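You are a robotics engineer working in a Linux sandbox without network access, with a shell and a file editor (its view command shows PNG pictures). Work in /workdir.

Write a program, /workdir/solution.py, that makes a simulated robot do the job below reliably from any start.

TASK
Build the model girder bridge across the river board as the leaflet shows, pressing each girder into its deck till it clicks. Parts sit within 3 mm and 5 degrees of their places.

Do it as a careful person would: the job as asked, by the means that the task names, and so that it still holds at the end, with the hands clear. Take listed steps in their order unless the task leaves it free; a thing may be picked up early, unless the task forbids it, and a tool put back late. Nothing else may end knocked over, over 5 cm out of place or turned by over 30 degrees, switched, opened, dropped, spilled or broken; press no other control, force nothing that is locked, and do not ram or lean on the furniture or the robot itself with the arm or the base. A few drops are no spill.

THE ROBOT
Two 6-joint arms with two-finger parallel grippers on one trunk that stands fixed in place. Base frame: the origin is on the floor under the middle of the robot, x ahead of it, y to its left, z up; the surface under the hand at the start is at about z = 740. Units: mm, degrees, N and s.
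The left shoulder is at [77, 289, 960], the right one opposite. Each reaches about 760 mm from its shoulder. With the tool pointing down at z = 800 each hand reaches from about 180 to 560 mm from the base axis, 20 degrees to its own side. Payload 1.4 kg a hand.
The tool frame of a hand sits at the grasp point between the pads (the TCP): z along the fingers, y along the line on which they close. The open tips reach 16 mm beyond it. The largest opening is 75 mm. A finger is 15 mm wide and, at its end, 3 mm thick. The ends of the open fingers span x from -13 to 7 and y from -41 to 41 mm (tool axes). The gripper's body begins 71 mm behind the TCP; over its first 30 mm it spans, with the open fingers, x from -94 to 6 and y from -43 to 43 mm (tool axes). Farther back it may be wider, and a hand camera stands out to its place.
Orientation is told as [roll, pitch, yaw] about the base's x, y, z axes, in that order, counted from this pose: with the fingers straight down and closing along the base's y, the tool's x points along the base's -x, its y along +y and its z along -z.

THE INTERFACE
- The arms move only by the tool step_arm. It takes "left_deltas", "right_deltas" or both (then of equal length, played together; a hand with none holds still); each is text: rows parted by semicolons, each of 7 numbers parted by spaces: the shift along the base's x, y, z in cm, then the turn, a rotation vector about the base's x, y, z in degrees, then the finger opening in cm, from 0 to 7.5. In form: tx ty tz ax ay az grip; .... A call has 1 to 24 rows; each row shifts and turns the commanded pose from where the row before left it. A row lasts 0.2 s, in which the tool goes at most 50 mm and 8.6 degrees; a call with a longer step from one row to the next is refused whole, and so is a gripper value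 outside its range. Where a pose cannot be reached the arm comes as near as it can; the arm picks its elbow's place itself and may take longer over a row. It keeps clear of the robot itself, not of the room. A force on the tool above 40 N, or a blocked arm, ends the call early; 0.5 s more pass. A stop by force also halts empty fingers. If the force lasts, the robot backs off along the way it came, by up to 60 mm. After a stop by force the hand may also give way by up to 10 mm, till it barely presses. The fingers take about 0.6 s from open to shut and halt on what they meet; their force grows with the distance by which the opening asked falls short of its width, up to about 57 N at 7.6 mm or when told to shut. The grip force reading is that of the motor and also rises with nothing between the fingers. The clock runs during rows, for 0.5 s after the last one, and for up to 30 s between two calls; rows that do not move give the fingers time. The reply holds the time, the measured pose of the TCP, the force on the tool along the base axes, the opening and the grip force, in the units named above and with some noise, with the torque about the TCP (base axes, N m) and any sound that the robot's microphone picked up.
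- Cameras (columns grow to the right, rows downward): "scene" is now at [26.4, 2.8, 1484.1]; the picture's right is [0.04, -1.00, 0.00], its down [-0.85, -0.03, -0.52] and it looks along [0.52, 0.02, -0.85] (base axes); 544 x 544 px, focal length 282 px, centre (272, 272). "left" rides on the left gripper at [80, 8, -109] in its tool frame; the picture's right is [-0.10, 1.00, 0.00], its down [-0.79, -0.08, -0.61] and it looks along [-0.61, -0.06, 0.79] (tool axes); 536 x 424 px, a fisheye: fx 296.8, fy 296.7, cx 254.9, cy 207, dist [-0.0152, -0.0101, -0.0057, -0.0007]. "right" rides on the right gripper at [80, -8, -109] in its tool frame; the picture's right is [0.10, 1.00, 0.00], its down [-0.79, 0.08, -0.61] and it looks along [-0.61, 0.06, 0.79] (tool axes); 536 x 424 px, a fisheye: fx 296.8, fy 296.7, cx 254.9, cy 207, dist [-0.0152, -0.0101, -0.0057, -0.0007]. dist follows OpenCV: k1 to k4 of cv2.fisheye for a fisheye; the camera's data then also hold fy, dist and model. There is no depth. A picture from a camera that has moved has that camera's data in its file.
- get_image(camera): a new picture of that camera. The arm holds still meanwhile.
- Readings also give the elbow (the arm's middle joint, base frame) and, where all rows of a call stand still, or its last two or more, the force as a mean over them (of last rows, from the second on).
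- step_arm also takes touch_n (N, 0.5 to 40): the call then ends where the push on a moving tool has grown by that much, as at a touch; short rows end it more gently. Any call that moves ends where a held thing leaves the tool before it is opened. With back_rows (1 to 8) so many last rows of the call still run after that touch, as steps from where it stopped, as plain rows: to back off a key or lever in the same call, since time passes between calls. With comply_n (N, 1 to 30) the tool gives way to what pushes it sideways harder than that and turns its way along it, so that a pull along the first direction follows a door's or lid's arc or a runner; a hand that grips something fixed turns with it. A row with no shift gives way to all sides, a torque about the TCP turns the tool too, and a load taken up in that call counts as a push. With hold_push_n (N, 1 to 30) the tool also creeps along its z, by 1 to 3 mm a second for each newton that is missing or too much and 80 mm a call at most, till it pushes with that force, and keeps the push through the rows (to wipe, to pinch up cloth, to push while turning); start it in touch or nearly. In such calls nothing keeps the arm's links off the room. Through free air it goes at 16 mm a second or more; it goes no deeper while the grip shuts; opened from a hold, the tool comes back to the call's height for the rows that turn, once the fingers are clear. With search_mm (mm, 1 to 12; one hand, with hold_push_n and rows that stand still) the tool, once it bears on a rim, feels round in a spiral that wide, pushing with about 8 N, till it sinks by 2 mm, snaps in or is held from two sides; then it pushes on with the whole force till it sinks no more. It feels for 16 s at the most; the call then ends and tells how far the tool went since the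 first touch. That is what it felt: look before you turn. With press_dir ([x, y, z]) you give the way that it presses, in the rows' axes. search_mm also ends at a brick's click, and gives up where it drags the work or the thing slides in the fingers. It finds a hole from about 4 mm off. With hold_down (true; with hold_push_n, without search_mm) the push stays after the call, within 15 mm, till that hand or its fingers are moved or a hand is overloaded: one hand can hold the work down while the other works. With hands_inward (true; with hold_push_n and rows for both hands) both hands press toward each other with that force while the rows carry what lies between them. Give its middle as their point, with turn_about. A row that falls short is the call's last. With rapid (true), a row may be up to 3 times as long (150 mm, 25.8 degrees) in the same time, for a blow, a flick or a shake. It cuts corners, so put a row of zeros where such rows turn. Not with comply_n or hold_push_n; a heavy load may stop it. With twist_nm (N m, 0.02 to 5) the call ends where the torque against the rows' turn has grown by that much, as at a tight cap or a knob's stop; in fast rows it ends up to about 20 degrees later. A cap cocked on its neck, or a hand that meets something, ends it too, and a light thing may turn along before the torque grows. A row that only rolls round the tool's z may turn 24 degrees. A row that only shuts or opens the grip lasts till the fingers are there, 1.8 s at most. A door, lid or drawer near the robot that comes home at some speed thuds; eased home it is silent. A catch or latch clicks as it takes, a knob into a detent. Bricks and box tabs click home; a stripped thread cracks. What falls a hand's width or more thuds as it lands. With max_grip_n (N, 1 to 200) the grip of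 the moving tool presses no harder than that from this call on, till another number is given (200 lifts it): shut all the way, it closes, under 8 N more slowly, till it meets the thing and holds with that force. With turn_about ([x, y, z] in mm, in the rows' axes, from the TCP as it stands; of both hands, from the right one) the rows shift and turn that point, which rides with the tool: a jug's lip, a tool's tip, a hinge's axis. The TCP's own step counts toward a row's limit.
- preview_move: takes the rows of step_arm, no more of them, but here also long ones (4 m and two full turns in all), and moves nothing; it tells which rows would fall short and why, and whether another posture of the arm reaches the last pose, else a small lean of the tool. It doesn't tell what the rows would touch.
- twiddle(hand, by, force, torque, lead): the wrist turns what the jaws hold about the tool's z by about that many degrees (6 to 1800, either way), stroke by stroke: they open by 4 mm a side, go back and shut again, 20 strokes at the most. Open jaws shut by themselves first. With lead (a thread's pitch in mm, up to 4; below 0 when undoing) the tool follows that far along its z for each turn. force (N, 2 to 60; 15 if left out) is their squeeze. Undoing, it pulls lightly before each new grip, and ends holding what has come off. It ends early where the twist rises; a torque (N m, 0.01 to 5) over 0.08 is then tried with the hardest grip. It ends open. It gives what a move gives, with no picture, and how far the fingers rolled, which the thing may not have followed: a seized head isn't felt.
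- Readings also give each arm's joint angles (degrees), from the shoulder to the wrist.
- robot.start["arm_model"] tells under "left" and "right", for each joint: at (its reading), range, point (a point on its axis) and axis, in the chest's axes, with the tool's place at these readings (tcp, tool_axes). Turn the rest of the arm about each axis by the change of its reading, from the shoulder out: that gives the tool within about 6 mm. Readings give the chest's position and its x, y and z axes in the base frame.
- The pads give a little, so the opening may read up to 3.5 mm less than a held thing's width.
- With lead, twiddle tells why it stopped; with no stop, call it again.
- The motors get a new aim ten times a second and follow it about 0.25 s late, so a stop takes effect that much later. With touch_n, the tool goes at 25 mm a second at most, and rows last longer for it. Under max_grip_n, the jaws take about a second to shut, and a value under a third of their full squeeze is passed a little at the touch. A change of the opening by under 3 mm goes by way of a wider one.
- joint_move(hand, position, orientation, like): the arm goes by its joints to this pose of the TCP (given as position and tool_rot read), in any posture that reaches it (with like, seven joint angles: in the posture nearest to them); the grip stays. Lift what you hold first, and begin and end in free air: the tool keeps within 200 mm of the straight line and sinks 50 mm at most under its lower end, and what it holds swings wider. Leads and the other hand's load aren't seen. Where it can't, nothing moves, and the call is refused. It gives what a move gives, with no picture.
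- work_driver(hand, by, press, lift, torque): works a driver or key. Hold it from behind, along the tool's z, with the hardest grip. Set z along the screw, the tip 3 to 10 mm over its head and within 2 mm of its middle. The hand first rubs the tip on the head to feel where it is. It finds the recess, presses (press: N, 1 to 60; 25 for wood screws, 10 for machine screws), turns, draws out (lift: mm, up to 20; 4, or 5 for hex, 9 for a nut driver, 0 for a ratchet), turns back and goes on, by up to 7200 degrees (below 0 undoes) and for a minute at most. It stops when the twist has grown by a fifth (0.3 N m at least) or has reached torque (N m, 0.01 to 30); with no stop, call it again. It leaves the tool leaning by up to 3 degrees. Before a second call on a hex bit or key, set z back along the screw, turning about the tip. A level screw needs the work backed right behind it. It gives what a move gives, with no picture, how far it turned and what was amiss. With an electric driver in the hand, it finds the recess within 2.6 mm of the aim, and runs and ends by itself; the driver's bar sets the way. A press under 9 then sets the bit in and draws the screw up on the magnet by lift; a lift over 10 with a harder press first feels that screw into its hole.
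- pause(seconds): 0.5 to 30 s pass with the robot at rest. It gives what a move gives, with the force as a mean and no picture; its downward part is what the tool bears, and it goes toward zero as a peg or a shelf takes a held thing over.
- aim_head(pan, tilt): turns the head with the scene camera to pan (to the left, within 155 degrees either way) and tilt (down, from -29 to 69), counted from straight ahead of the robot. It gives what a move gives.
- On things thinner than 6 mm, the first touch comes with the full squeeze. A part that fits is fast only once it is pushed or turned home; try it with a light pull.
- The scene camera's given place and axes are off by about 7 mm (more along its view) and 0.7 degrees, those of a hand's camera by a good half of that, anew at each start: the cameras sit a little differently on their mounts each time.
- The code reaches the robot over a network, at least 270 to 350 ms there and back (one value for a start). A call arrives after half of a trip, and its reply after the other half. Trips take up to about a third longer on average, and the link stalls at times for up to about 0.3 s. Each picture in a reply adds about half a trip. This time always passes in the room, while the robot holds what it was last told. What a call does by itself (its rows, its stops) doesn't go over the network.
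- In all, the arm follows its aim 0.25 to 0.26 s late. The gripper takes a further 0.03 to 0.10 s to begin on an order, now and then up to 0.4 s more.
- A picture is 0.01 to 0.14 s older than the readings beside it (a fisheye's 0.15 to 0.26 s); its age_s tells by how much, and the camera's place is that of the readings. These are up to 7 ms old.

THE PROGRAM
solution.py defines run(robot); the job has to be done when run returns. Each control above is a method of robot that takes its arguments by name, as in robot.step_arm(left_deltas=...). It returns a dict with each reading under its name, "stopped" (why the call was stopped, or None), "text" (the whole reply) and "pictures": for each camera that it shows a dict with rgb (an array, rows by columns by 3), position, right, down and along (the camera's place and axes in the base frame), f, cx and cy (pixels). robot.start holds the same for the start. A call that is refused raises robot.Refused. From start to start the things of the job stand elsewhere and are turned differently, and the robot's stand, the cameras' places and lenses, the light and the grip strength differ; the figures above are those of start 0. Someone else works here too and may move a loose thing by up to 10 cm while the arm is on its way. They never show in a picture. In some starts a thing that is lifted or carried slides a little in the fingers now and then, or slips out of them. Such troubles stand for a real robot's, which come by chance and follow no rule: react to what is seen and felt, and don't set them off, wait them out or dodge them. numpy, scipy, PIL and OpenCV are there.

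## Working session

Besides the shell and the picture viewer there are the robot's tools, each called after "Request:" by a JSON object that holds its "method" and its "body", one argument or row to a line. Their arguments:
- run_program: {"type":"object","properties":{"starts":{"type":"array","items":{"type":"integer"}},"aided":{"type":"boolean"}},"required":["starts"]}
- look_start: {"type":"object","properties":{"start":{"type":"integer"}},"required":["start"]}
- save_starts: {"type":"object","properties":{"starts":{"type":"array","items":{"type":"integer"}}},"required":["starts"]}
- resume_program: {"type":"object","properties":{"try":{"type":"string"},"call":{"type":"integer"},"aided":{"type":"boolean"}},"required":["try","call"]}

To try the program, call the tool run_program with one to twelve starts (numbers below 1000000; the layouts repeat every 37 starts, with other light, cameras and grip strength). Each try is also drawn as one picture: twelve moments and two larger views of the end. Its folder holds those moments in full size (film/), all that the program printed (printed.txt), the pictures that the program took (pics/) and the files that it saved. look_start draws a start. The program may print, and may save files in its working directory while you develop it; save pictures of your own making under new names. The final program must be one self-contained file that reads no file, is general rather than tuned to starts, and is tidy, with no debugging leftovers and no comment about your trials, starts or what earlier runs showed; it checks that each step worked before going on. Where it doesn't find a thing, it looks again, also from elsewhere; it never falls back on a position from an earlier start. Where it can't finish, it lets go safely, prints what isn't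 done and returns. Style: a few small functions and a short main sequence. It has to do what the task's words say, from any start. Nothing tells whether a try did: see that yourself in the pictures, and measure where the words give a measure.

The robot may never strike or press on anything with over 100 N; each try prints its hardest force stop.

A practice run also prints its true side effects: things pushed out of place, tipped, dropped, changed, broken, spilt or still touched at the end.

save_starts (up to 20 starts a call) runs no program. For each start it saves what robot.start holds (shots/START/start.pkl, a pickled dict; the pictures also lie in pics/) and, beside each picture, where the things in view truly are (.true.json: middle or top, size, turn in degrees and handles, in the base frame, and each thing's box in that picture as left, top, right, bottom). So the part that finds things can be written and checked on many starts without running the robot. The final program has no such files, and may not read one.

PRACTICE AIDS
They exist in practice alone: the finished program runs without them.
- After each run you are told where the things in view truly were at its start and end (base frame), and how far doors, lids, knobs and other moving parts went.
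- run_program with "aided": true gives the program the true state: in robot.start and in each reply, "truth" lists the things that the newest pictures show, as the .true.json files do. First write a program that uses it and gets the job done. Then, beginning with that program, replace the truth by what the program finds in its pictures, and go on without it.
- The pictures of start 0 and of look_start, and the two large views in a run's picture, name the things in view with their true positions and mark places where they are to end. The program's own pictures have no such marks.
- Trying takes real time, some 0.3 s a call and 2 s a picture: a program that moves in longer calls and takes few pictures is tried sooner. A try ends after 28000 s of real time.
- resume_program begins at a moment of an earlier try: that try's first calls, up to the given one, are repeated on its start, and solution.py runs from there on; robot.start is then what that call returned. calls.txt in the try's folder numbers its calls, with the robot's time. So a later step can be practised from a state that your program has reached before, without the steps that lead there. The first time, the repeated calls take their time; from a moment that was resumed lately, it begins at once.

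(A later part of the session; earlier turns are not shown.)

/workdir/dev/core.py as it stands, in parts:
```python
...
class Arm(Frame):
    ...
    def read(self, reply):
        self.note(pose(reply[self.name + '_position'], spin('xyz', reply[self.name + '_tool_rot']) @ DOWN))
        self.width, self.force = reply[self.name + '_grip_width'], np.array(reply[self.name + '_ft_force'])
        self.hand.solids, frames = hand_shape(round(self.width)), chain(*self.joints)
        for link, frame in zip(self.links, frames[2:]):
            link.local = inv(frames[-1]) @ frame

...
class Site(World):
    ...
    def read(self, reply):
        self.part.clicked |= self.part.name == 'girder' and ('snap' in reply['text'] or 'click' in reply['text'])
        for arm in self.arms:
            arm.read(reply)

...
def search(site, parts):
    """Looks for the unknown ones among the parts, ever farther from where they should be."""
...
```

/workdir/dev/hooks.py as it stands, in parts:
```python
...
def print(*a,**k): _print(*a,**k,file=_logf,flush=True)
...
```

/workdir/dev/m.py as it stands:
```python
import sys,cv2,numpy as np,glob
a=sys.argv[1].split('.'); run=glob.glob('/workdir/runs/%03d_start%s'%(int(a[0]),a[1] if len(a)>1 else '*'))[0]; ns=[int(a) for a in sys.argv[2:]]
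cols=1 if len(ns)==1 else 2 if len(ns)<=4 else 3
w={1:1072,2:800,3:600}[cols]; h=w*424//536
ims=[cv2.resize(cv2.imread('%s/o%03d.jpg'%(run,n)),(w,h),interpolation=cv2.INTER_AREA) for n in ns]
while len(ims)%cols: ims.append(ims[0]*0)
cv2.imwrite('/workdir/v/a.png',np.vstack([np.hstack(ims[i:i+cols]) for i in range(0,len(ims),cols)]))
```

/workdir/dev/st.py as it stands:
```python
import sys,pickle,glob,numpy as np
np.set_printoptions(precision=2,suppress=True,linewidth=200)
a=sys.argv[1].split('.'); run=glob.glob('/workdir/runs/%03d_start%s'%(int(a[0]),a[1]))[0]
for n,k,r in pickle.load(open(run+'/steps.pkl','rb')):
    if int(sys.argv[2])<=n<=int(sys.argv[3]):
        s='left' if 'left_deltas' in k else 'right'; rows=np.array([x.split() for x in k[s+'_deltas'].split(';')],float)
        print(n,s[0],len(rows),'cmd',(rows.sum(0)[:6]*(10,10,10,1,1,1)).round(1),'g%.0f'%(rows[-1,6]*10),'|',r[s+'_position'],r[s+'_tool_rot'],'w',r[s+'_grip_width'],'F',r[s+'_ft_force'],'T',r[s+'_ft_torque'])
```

View /workdir/v/a.png

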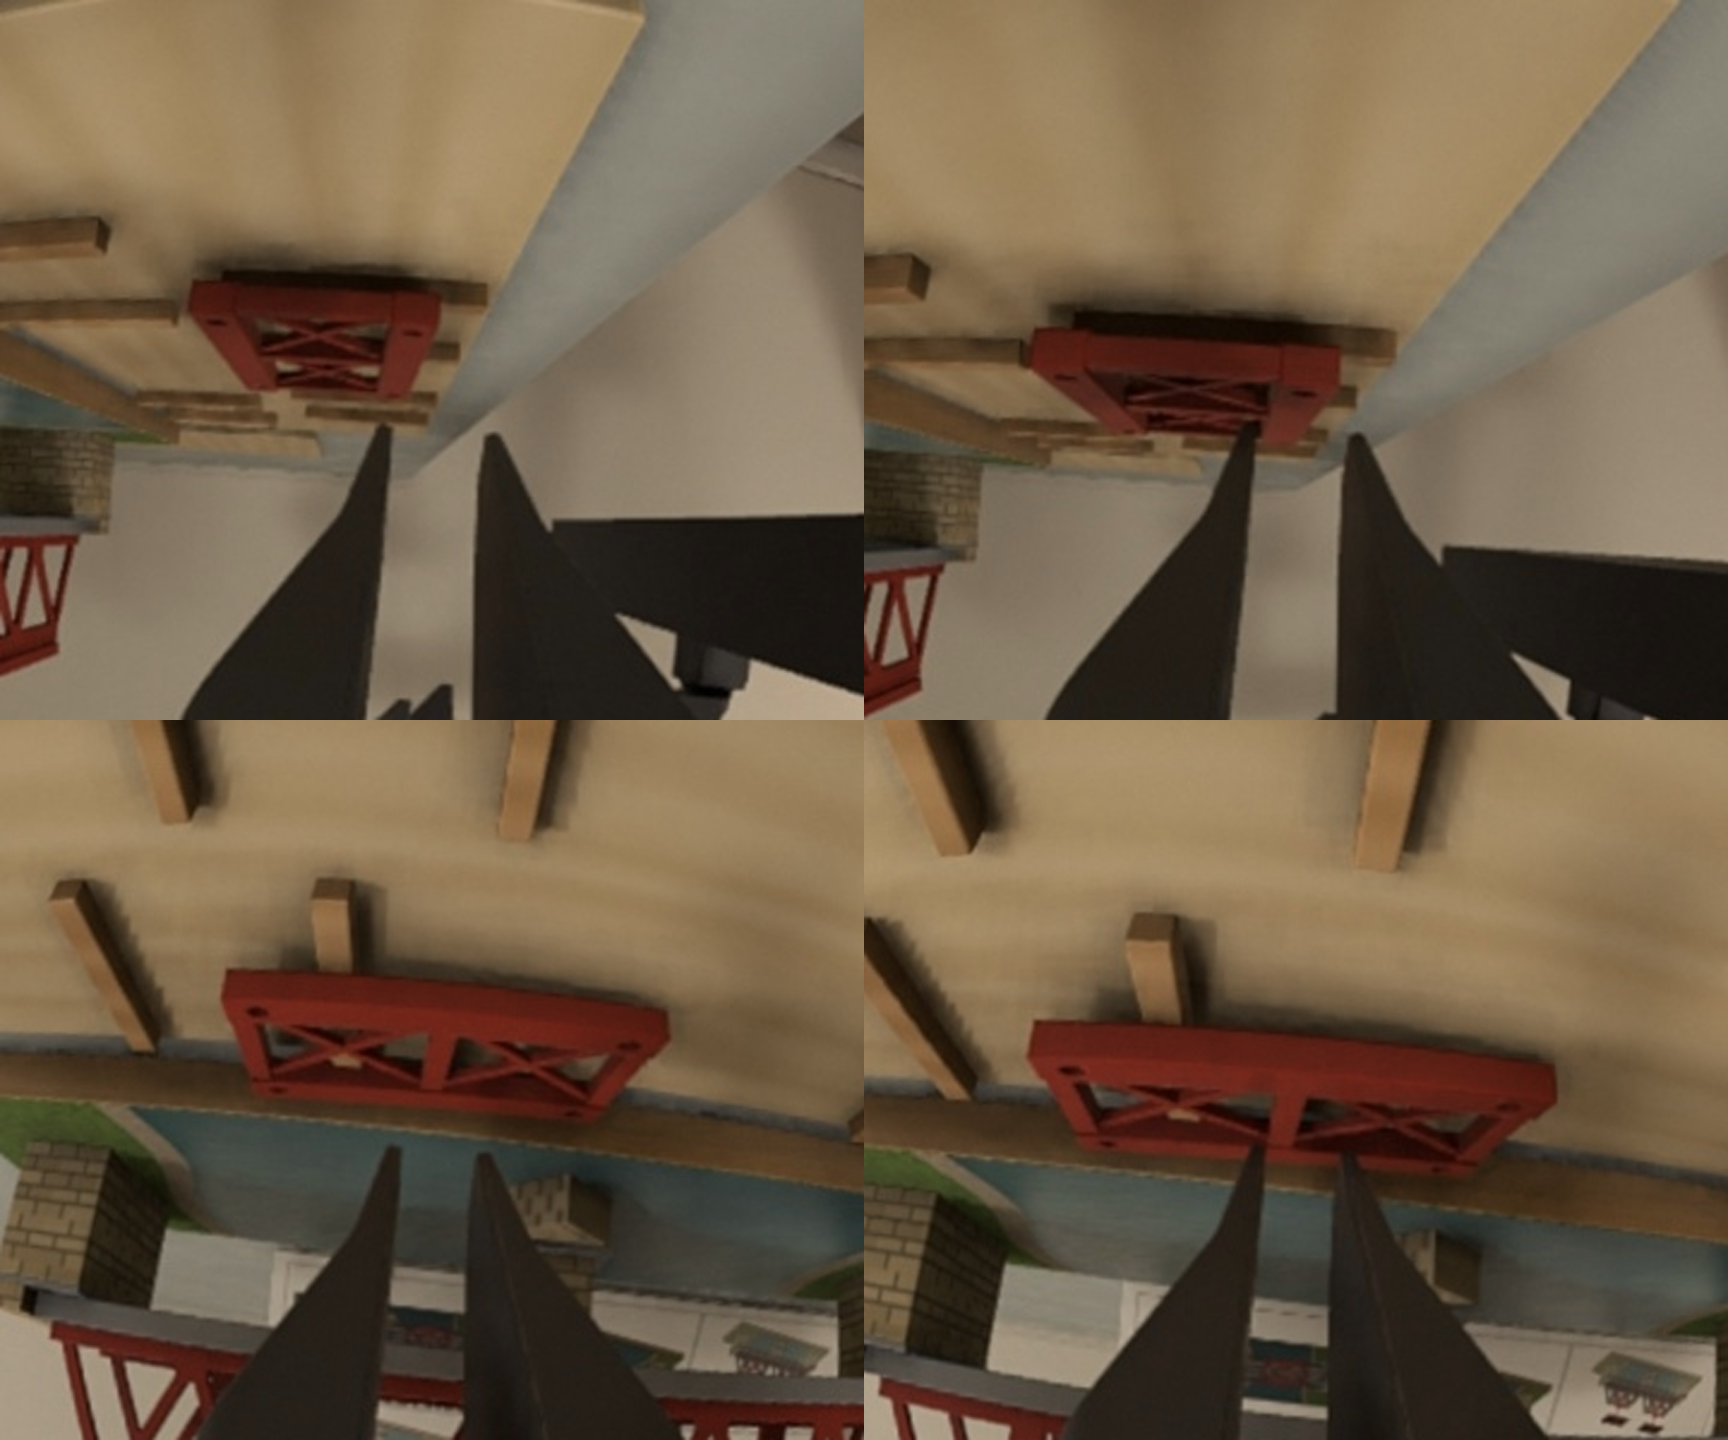

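```bash
cd /workdir && sed -n 505,530p runs/030_start43/log.txt | cut -c1-200; python dev/st.py 030.43 640 664 | cut -c1-170; python dev/m.py 030.43 $(ls runs/030_start43/o6[3-6]*.jpg | sed 's/.*o//;s/.jpg//' | tail -9 | tr '\n' ' ')
```

```text
  #629 deck ok 0.32/6 0.33/10 d[-0.1 0 0 0 0 0.2] err[-4.1 -7.4 1 -0.4]
  #629 girder ok 0.64/111 0.64/111 0.64/113 d[0.2 0.1 -0.1 0 0 0.1] err[-3.9 -6.5 -0.2 -0.1]
   miss 629 [-0.1 -0.9 0.3 -0.1 0.3 0.2] [-5.1 -1.6 0.1]
== install girder [-23.5 0 2] call 629 t 1285.0 cpu 283
  take girder right 274 36.7 [0 26 67.5] [-0.1 -0.9 -0.5] [-0.2 0.5 -0.8]
  swing left 632 at [270 440 975] miss [0.9 0.4 -0.2 0.5 0.2 0.2] q [33 7 9 75 3 2]
  swing right 634 at [338.9 5.4 816.3] miss [-1.1 -0.6 -3.4 0 0.1 0.9] q [40 34 8 32 32 -40]
  #635 girder ok 0.71/86 0.72/88 0.72/88 0.15/-19 0.33/-6 0.10/-60 0.20/-42 0.13/-55 0.23/-50 0.22/-48 0.22/-28 0.32/-20 0.41/-6 0.62/35 0.19/-28 d[-0.6 -1.6 0.3 -0.4 0.1 -0.6] err[-4.8 -5.2 0.4 1.1]
  move right 637 calls 2 miss [0.2 -0.4 0.2 -0.2 -0.1 -0.4] F [0.7 -1 2] q3 8
  #638 girder ok 0.70/101 0.71/103 0.72/106 d[-1.8 1.2 -0.2 0 0.1 0.2] err[-4.9 -5.2 0.5 1.2]
  move right 643 calls 5 miss [-1.3 -6.9 -3.3 -1.9 0 -0.4] F [-2.9 -1.8 2.8] q3 8
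  #644 girder NO 0.17/-48 0.19/-44 0.23/-33 d[0 0 0 0 0 0] err
  move right 649 calls 5 miss [-0.6 -5.8 -3.2 -1.9 0.8 -0.4] F [3.3 3.2 1.9] q3 9
  swing right 655 at [502.7 -45.3 916] miss [-2 -0.9 0.6 0 -1.5 0] q [48 44 27 -62 -77 101]
  swing left 657 at [449.9 96.9 996.2] miss [0.4 -3.3 -0.7 0.1 -0.6 -0.7] q [-20 18 -5 47 -25 40]
  #658 river board ok 0.60/99 0.60/100 0.61/101 0.23/-129 0.07/-380 0.05/-432 0.34/-63 0.07/-145 0.23/-130 d[-0.9 -1.6 0.1 -0.2 0 -0.3] err[-3.3 -6.4 0.6 -0.1]
  #658 girder ok 0.24/-8 0.33/2 0.47/16 0.24/-7 0.38/7 0.17/-5 0.25/-6 0.35/5 0.28/0 0.27/-4 0.37/6 0.39/5 0.24/-10 0.25/-8 0.35/3 0.18/-19 0.22/-12 0.31/0 0.23/-14 0.25/-8 0.31/0 d[-2.8 -8.1 0.1 -0.1
   TEXT 659 ['heard: pop']
Trying again: the right hand bears on something.
   TRUTH [([579.0, -12.0, 857.0], 91.0, 25), ([532.0, 20.0, 847.0], -49.0, 76), ([561.0, 171.0, 859.0], 92.0, 1), ([514.0, 170.0, 860.0], 92.0, 1)]
   TRUTH [([585.0, -12.0, 856.0], 91.0, 36), ([533.0, 15.0, 850.0], -42.0, 86), ([559.0, 171.0, 859.0], 91.0, 0), ([512.0, 170.0, 859.0], 91.0, 0)]
== install girder [-23.5 0 2] call 662 t 1361.5 cpu 293
  swing left 664 at [270 440 975] miss [0 2.6 0.7 0.1 0.2 0.9] q [32 7 9 75 3 2]
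  swing right 667 at [522.8 -4.5 915.1] miss [-89.5 -31.8 -172.1 39.3 -108.6 0.8] q [20 87 -61 -87 62 -93]
Trying again: a place is out of sight.
   TRUTH [([638.0, -11.0, 755.0], 100.0, 107), ([605.0, 25.0, 1077.0], 104.0, 116), ([559.0, 171.0, 859.0], 91.0, 0), ([512.0, 170.0, 859.0], 91.0, 0)]
640 r 2 cmd [-1.9 -4.1 -4.4 -1.2  0.3  0.2] g25 | [331.2, 51.4, 782.1] [15.0, -33.5, 80.9] w 25.3 F [-0.8, 0.5, 6.9] T [-0.09, -0.04, -0.02]
641 r 2 cmd [-3.5 -6.3 -1.9 -1.7  0.3 -0.1] g25 | [328.1, 51.4, 781.5] [15.0, -33.2, 81.2] w 25.3 F [1.5, 2.8, 8.1] T [0.0, -0.05, -0.02]
642 r 2 cmd [-0.5 -6.2 -1.3 -1.4  0.3 -0.4] g25 | [327.3, 49.1, 781.5] [15.3, -32.8, 81.0] w 25.3 F [1.2, 3.2, 9.0] T [0.0, -0.1, 0.01]
643 r 3 cmd [ 5.6 20.4  9.2  5.2 -0.9  0.6] g25 | [329.1, 52.0, 783.5] [15.4, -33.7, 81.0] w 25.4 F [-2.9, -1.8, 2.8] T [0.03, -0.04, 0.04]
645 r 2 cmd [-1.2 -6.7 -3.6 -1.9  0.  -0.4] g25 | [329.3, 50.6, 783.0] [15.2, -33.1, 80.8] w 25.4 F [-2.5, -1.5, 5.1] T [0.11, -0.03, 0.04]
646 r 2 cmd [-1.5 -5.4 -3.  -1.3  0.1 -0.1] g25 | [329.5, 49.8, 782.6] [15.1, -33.1, 81.0] w 24.9 F [0.0, 1.6, 5.8] T [0.05, -0.05, -0.02]
647 r 2 cmd [-1.7 -4.6 -2.5 -1.3  0.2 -0.2] g25 | [329.0, 49.4, 781.6] [15.1, -33.3, 81.0] w 24.8 F [1.4, 4.9, 8.5] T [-0.05, -0.15, -0.03]
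648 r 2 cmd [-1.1 -4.2 -1.4 -1.5  0.2 -0.2] g25 | [327.7, 48.4, 781.8] [14.7, -32.9, 81.2] w 24.9 F [2.5, 3.7, 9.0] T [0.06, -0.08, 0.08]
649 r 3 cmd [ 4.1 17.3  8.9  5.  -0.9  0.9] g25 | [328.5, 51.0, 783.5] [14.4, -33.9, 81.5] w 25.4 F [3.3, 3.2, 1.9] T [0.0, -0.04, 0.02]
650 r 5 cmd [0. 0. 0. 0. 0. 0.] g0 | [328.1, 49.6, 782.8] [14.4, -33.4, 81.4] w 10.9 F [1.2, 1.8, 2.8] T [0.01, -0.05, 0.01]
651 r 4 cmd [ 0.2 -0.2 28.1 -0.   0.   0. ] g0 | [324.3, 43.4, 805.0] [15.1, -31.6, 80.9] w 10.9 F [0.3, 0.8, -2.2] T [0.06, 0.02, 0.02]
653 r 24 cmd [100.9   7.3  72.6  22.1 -31.1 -87.5] g0 | [426.6, 51.2, 877.6] [27.4, -55.5, -19.8] w 10.8 F [0.9, 1.1, 1.3] T [-0.11, 0.07, 0.06]
654 r 22 cmd [ 75.  -88.9  45.6  68.  -40.5 -56. ] g0 | [502.2, -37.4, 923.3] [88.7, 2.1, -119.4] w 10.9 F [-2.5, -1.3, 1.8] T [-0.05, 0.06, 0.0]
655 r 2 cmd [ 2.   0.8  0.1 -0.2  0.9  0. ] g0 | [503.0, -37.6, 922.2] [88.0, 1.8, -119.5] w 10.9 F [1.0, 0.7, -2.8] T [0.01, 0.01, 0.0]
657 l 24 cmd [ 188.4 -345.8   19.5  -13.5  -40.5  -96.3] g75 | [458.9, 103.9, 994.3] [2.8, -38.2, -67.9] w 74.7 F [0.5, -0.3, 2.6] T [0.01, 0.05, 0.04]
659 r 14 cmd [ 34.4  55.9 -94.6 -69.4  43.8  -8.2] g0 | [544.3, 30.3, 864.9] [97.7, -65.1, -131.9] w 11.0 F [-4.0, -0.5, 22.6] T [1.37, 1.74, -0.23]
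660 r 4 cmd [ 7.4 12.7 29.9  7.9 -6.7  1.7] g0 | [546.6, 34.0, 872.5] [97.1, -64.5, -130.6] w 10.9 F [-1.0, 5.2, 4.2] T [0.46, 0.46, -0.12]
661 r 4 cmd [ 0.3 -0.1 25.1 -0.   0.   0. ] g0 | [546.4, 32.4, 883.6] [98.1, -69.2, -131.9] w 11.2 F [0.0, 0.7, -2.3] T [0.04, -0.04, 0.03]
662 r 3 cmd [ -0.5  -1.5 -14.   -3.8   2.8  -0.4] g0 | [545.5, 31.6, 873.5] [99.8, -73.6, -133.9] w 11.1 F [-0.8, -0.5, 0.8] T [0.02, 0.16, 0.12]
664 l 24 cmd [-187.1  342.2  -20.3   14.    40.1   95.7] g75 | [271.8, 444.1, 973.4] [2.8, 0.6, 30.5] w 74.7 F [2.7, 0.7, 0.5] T [-0.03, 0.07, -0.02]
```

View /workdir/v/a.png

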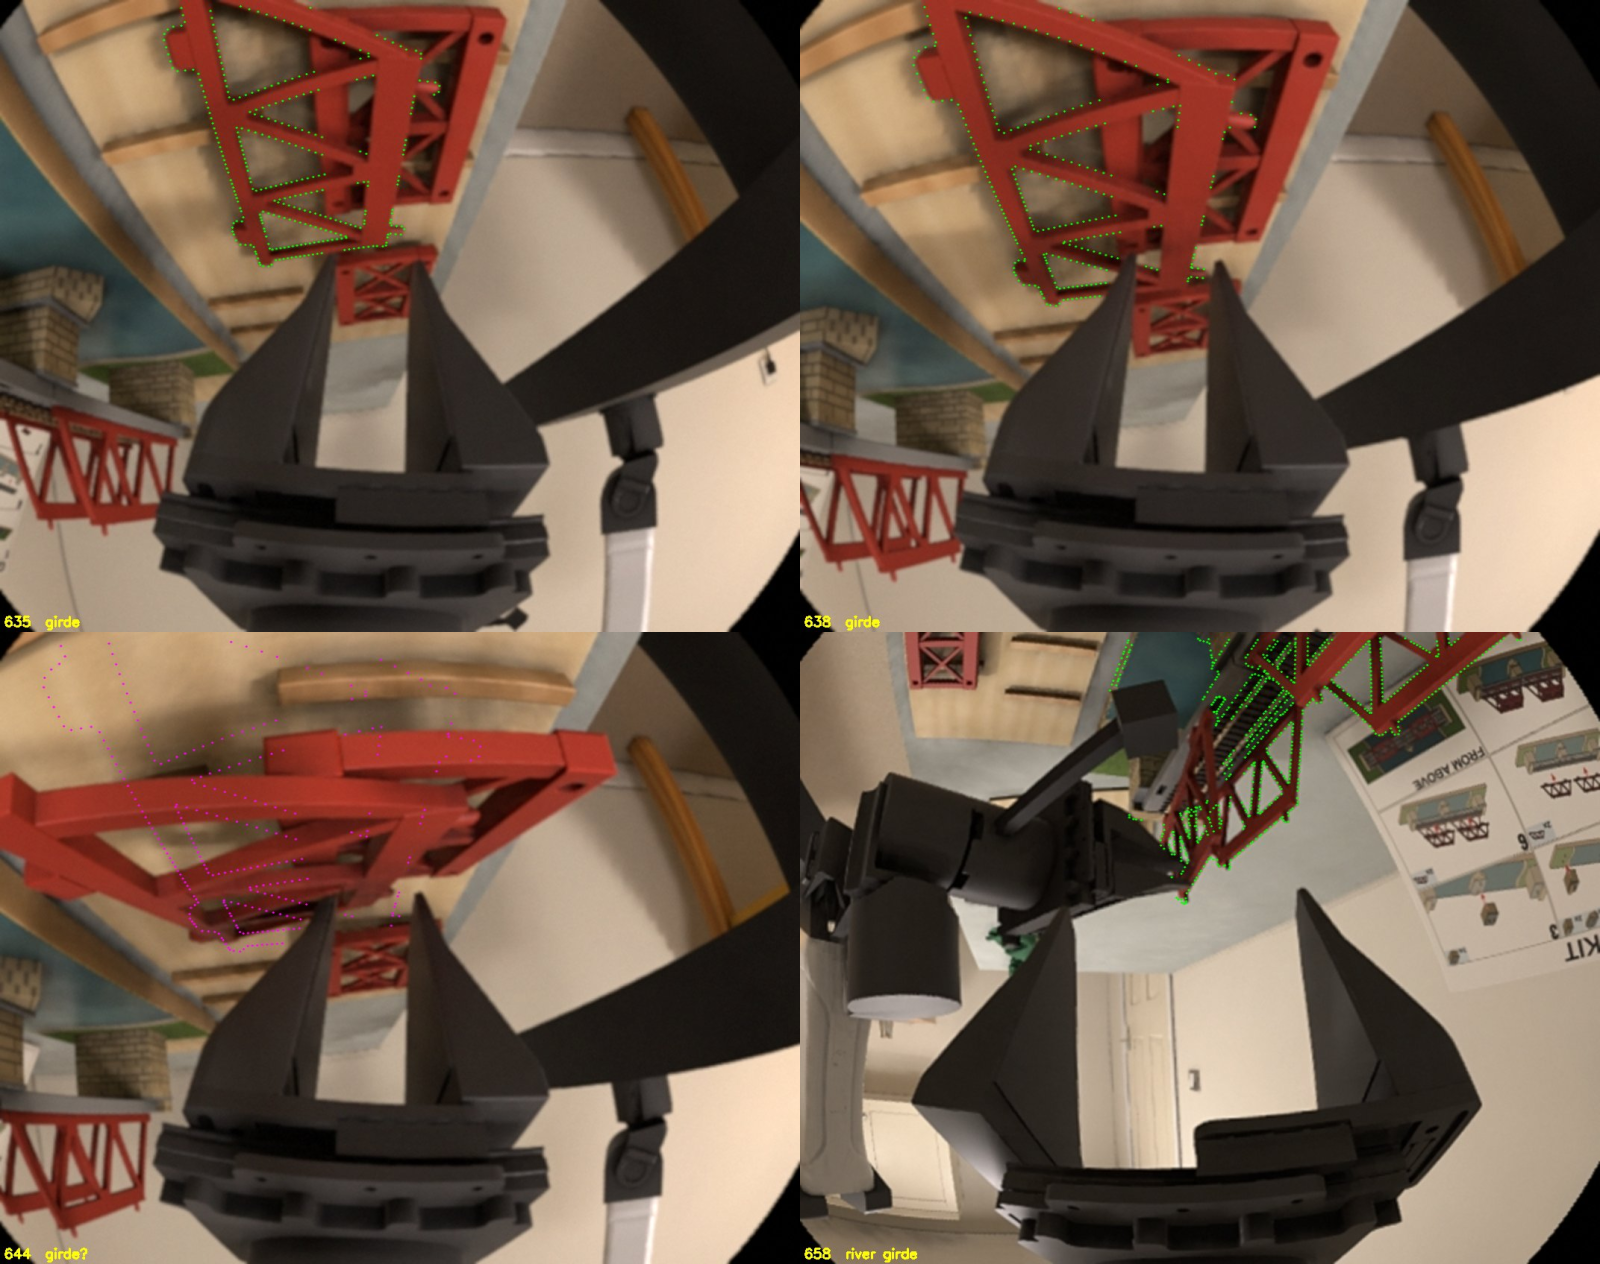

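```bash
cd /workdir && python - <<'E'
import re,glob,numpy as np,pickle,sys
sys.path.insert(0,'dev')
Q=[];M=[]
for f in sorted(glob.glob('runs/02[89]_start*/log.txt')+glob.glob('runs/030_start*/log.txt')):
    L=open(f).read().split('\n'); take=None
    for i,l in enumerate(L):
        m=re.search(r'swing (\w+) (\d+).* q \[(.*)\]',l)
        if m: Q.append((f[5:16],m[2],*map(float,m[3].split())))
        if l.startswith('  take'): take=l.split()[1]; n=0
        m=re.search(r'move \w+ (\d+) calls (\d+) miss \[(.*?)\].*q3 (\S+)',l)
        if m and take:
            n+=1
            if n==3: v=np.array(m[3].split(),float); M.append((f[5:16],take,m[1],m[2],np.linalg.norm(v[:3]).round(1),np.linalg.norm(v[3:]).round(1),m[4])); take=None
q=np.array([x[2:] for x in Q]); print(len(q),'q5>70',[(x[0],x[1],x[5:]) for x in Q if abs(x[6])>68])
print('q4>80',sum(abs(q[:,3])>80),'q6>110',sum(abs(q[:,5])>110))
print(len(M)); print(*sorted(M,key=lambda m:-m[4])[:14],sep='\n')
E
grep -h -A12 'FORCED.*girder' runs/030_start7[123]/log.txt | grep -c . ; for s in 71 72 73; do sed -n '/FORCED.*girder/,$p' runs/030_start$s/log.txt | grep 'take girder\|Trying' | cut -c1-100; echo; done
```

```text
3019 q5>70 [('028_start21', '488', (71.0, -71.0, 82.0)), ('028_start21', '546', (23.0, -70.0, 61.0)), ('028_start9/', '409', (23.0, -70.0, 65.0)), ('028_start9/', '425', (51.0, -69.0, 66.0)), ('029_start11', '420', (67.0, -70.0, 76.0)), ('029_start16', '390', (0.0, -70.0, 40.0)), ('029_start16', '407', (54.0, -71.0, 64.0)), ('029_start20', '441', (66.0, -70.0, 85.0)), ('030_start43', '655', (-62.0, -77.0, 101.0)), ('030_start71', '716', (62.0, -70.0, 87.0)), ('030_start72', '579', (30.0, -70.0, 67.0)), ('030_start72', '597', (59.0, -70.0, 81.0)), ('030_start72', '667', (-78.0, -74.0, -93.0)), ('030_start73',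 '555', (-41.0, -73.0, 91.0))]
q4>80 14 q6>110 10
484
('030_start43', 'girder', '649', '5', np.float64(6.7), np.float64(2.1), '9')
('030_start73', 'girder', '473', '4', np.float64(6.7), np.float64(0.9), '-48')
('029_start22', 'girder', '273', '4', np.float64(5.8), np.float64(0.4), '-35')
('028_start9/', 'pier', '308', '4', np.float64(4.7), np.float64(0.4), '-42')
('030_start70', 'abutment', '210', '4', np.float64(3.6), np.float64(0.4), '-38')
('030_start70', 'footing', '301', '4', np.float64(3.2), np.float64(0.4), '31')
('029_start18', 'abutment', '121', '4', np.float64(2.5), np.float64(0.4), '-33')
('028_start0/', 'abutment', '231', '4', np.float64(2.0), np.float64(0.2), '-45')
('029_start27', 'bracing', '630', '1', np.float64(1.9), np.float64(0.1), '48')
('030_start50', 'abutment', '140', '4', np.float64(1.9), np.float64(0.3), '-27')
('028_start28', 'girder', '447', '1', np.float64(1.8), np.float64(0.0), '-45')
('028_start7/', 'bracing', '598', '1', np.float64(1.8), np.float64(0.1), '-24')
('029_start14', 'pier', '291', '1', np.float64(1.8), np.float64(0.3), '-5')
('029_start14', 'deck', '321', '1', np.float64(1.8), np.float64(0.3), '22')
41
Trying again: forced drop.
  take girder right 274 34.8 [0 26 67.5] [0 -0.9 -0.5] [0 0.5 -0.9]
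Trying again: the right hand bears on something.
  take girder left 269 14.5 [0 26 67.5] [0 1 -0.2] [0 -0.2 -1]
  take girder right 212 21.4 [0 47 67] [0.1 0.9 -0.5] [0 -0.5 -0.9]
  take girder left 107 2.1 [0 0 67] [0 0.3 -0.9] [0 -0.9 -0.3]
  take girder right 128 11.2 [0 0 67] [0.1 0.9 0.5] [0 0.5 -0.9]
Trying again: forced drop.

Trying again: forced drop.
  take girder right 84 4.6 [0 -24 67] [-0.1 -0.6 0.8] [-0.1 -0.8 -0.6]
  take girder right 352 26.4 [0 62 47] [0.1 0.9 -0.3] [0 -0.3 -0.9]
  take girder left 107 4.0 [0 0 67] [0 0.3 -0.9] [0 -0.9 -0.3]
  take girder right 116 24.2 [0 0 67] [0.1 0.9 -0.5] [-0.1 -0.5 -0.9]
  take girder left 12 4.2 [0 -47 67] [0 0.3 -0.9] [0 -0.9 -0.3]
  take girder left 464 31.3 [-9.5 20 40.5] [-0.2 -0.8 0.5] [0 -0.5 -0.9]
Trying again: the left hand bears on something.
  take girder left 464 34.3 [-9.5 20 40.5] [-0.2 -0.8 0.5] [0 -0.5 -0.9]
Trying again: the left hand bears on something.
  take girder left 464 37.2 [-9.5 20 40.5] [-0.2 -0.8 0.5] [0 -0.5 -0.9]
  take girder right 62 1.4 [0 -24 67] [-0.4 -0.2 -0.9] [0.7 0.4 -0.5]
Trying again: forced drop.

Trying again: forced drop.
  take girder right 66 1.7 [0 -24 67] [-0.2 -0.7 -0.6] [0.2 0.6 -0.8]
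  take girder right 278 12.5 [0 26 67.5] [-0.1 -1 -0.2] [0.1 0.2 -1]
Trying again: forced drop.
```

```bash
cd /workdir && ls && wc -l src/*.py && cat build.sh && ls runs | tail -5
```

```text
build.sh
crop.py
dev
pics
runs
shots
solution.py
src
start0
v
   85 src/10_geometry.py
  222 src/20_shapes.py
  138 src/30_pictures.py
  139 src/40_filter.py
  260 src/50_arms.py
  135 src/60_site.py
  235 src/65_seeing.py
   44 src/70_plan.py
  229 src/80_skills.py
   64 src/85_boards.py
   81 src/87_mishaps.py
   85 src/90_job.py
 1717 total
#!/bin/bash
# ./build.sh         -> final solution.py ; ./build.sh dev [extra.py] -> with hooks
cd /workdir
python - "$@" <<'PY'
import sys,glob
src='\n\n'.join(open(f).read().rstrip('\n')+'\n' for f in sorted(glob.glob('src/*.py')))
open('dev/core.py','w').write(src)
if len(sys.argv)>1:
    src+='\n\n'+open('dev/hooks.py').read()
    for f in sys.argv[2:]: src+='\n\n'+open(f).read()
open('solution.py','w').write(src)
PY
030_start69
030_start70
030_start71
030_start72
030_start73
```

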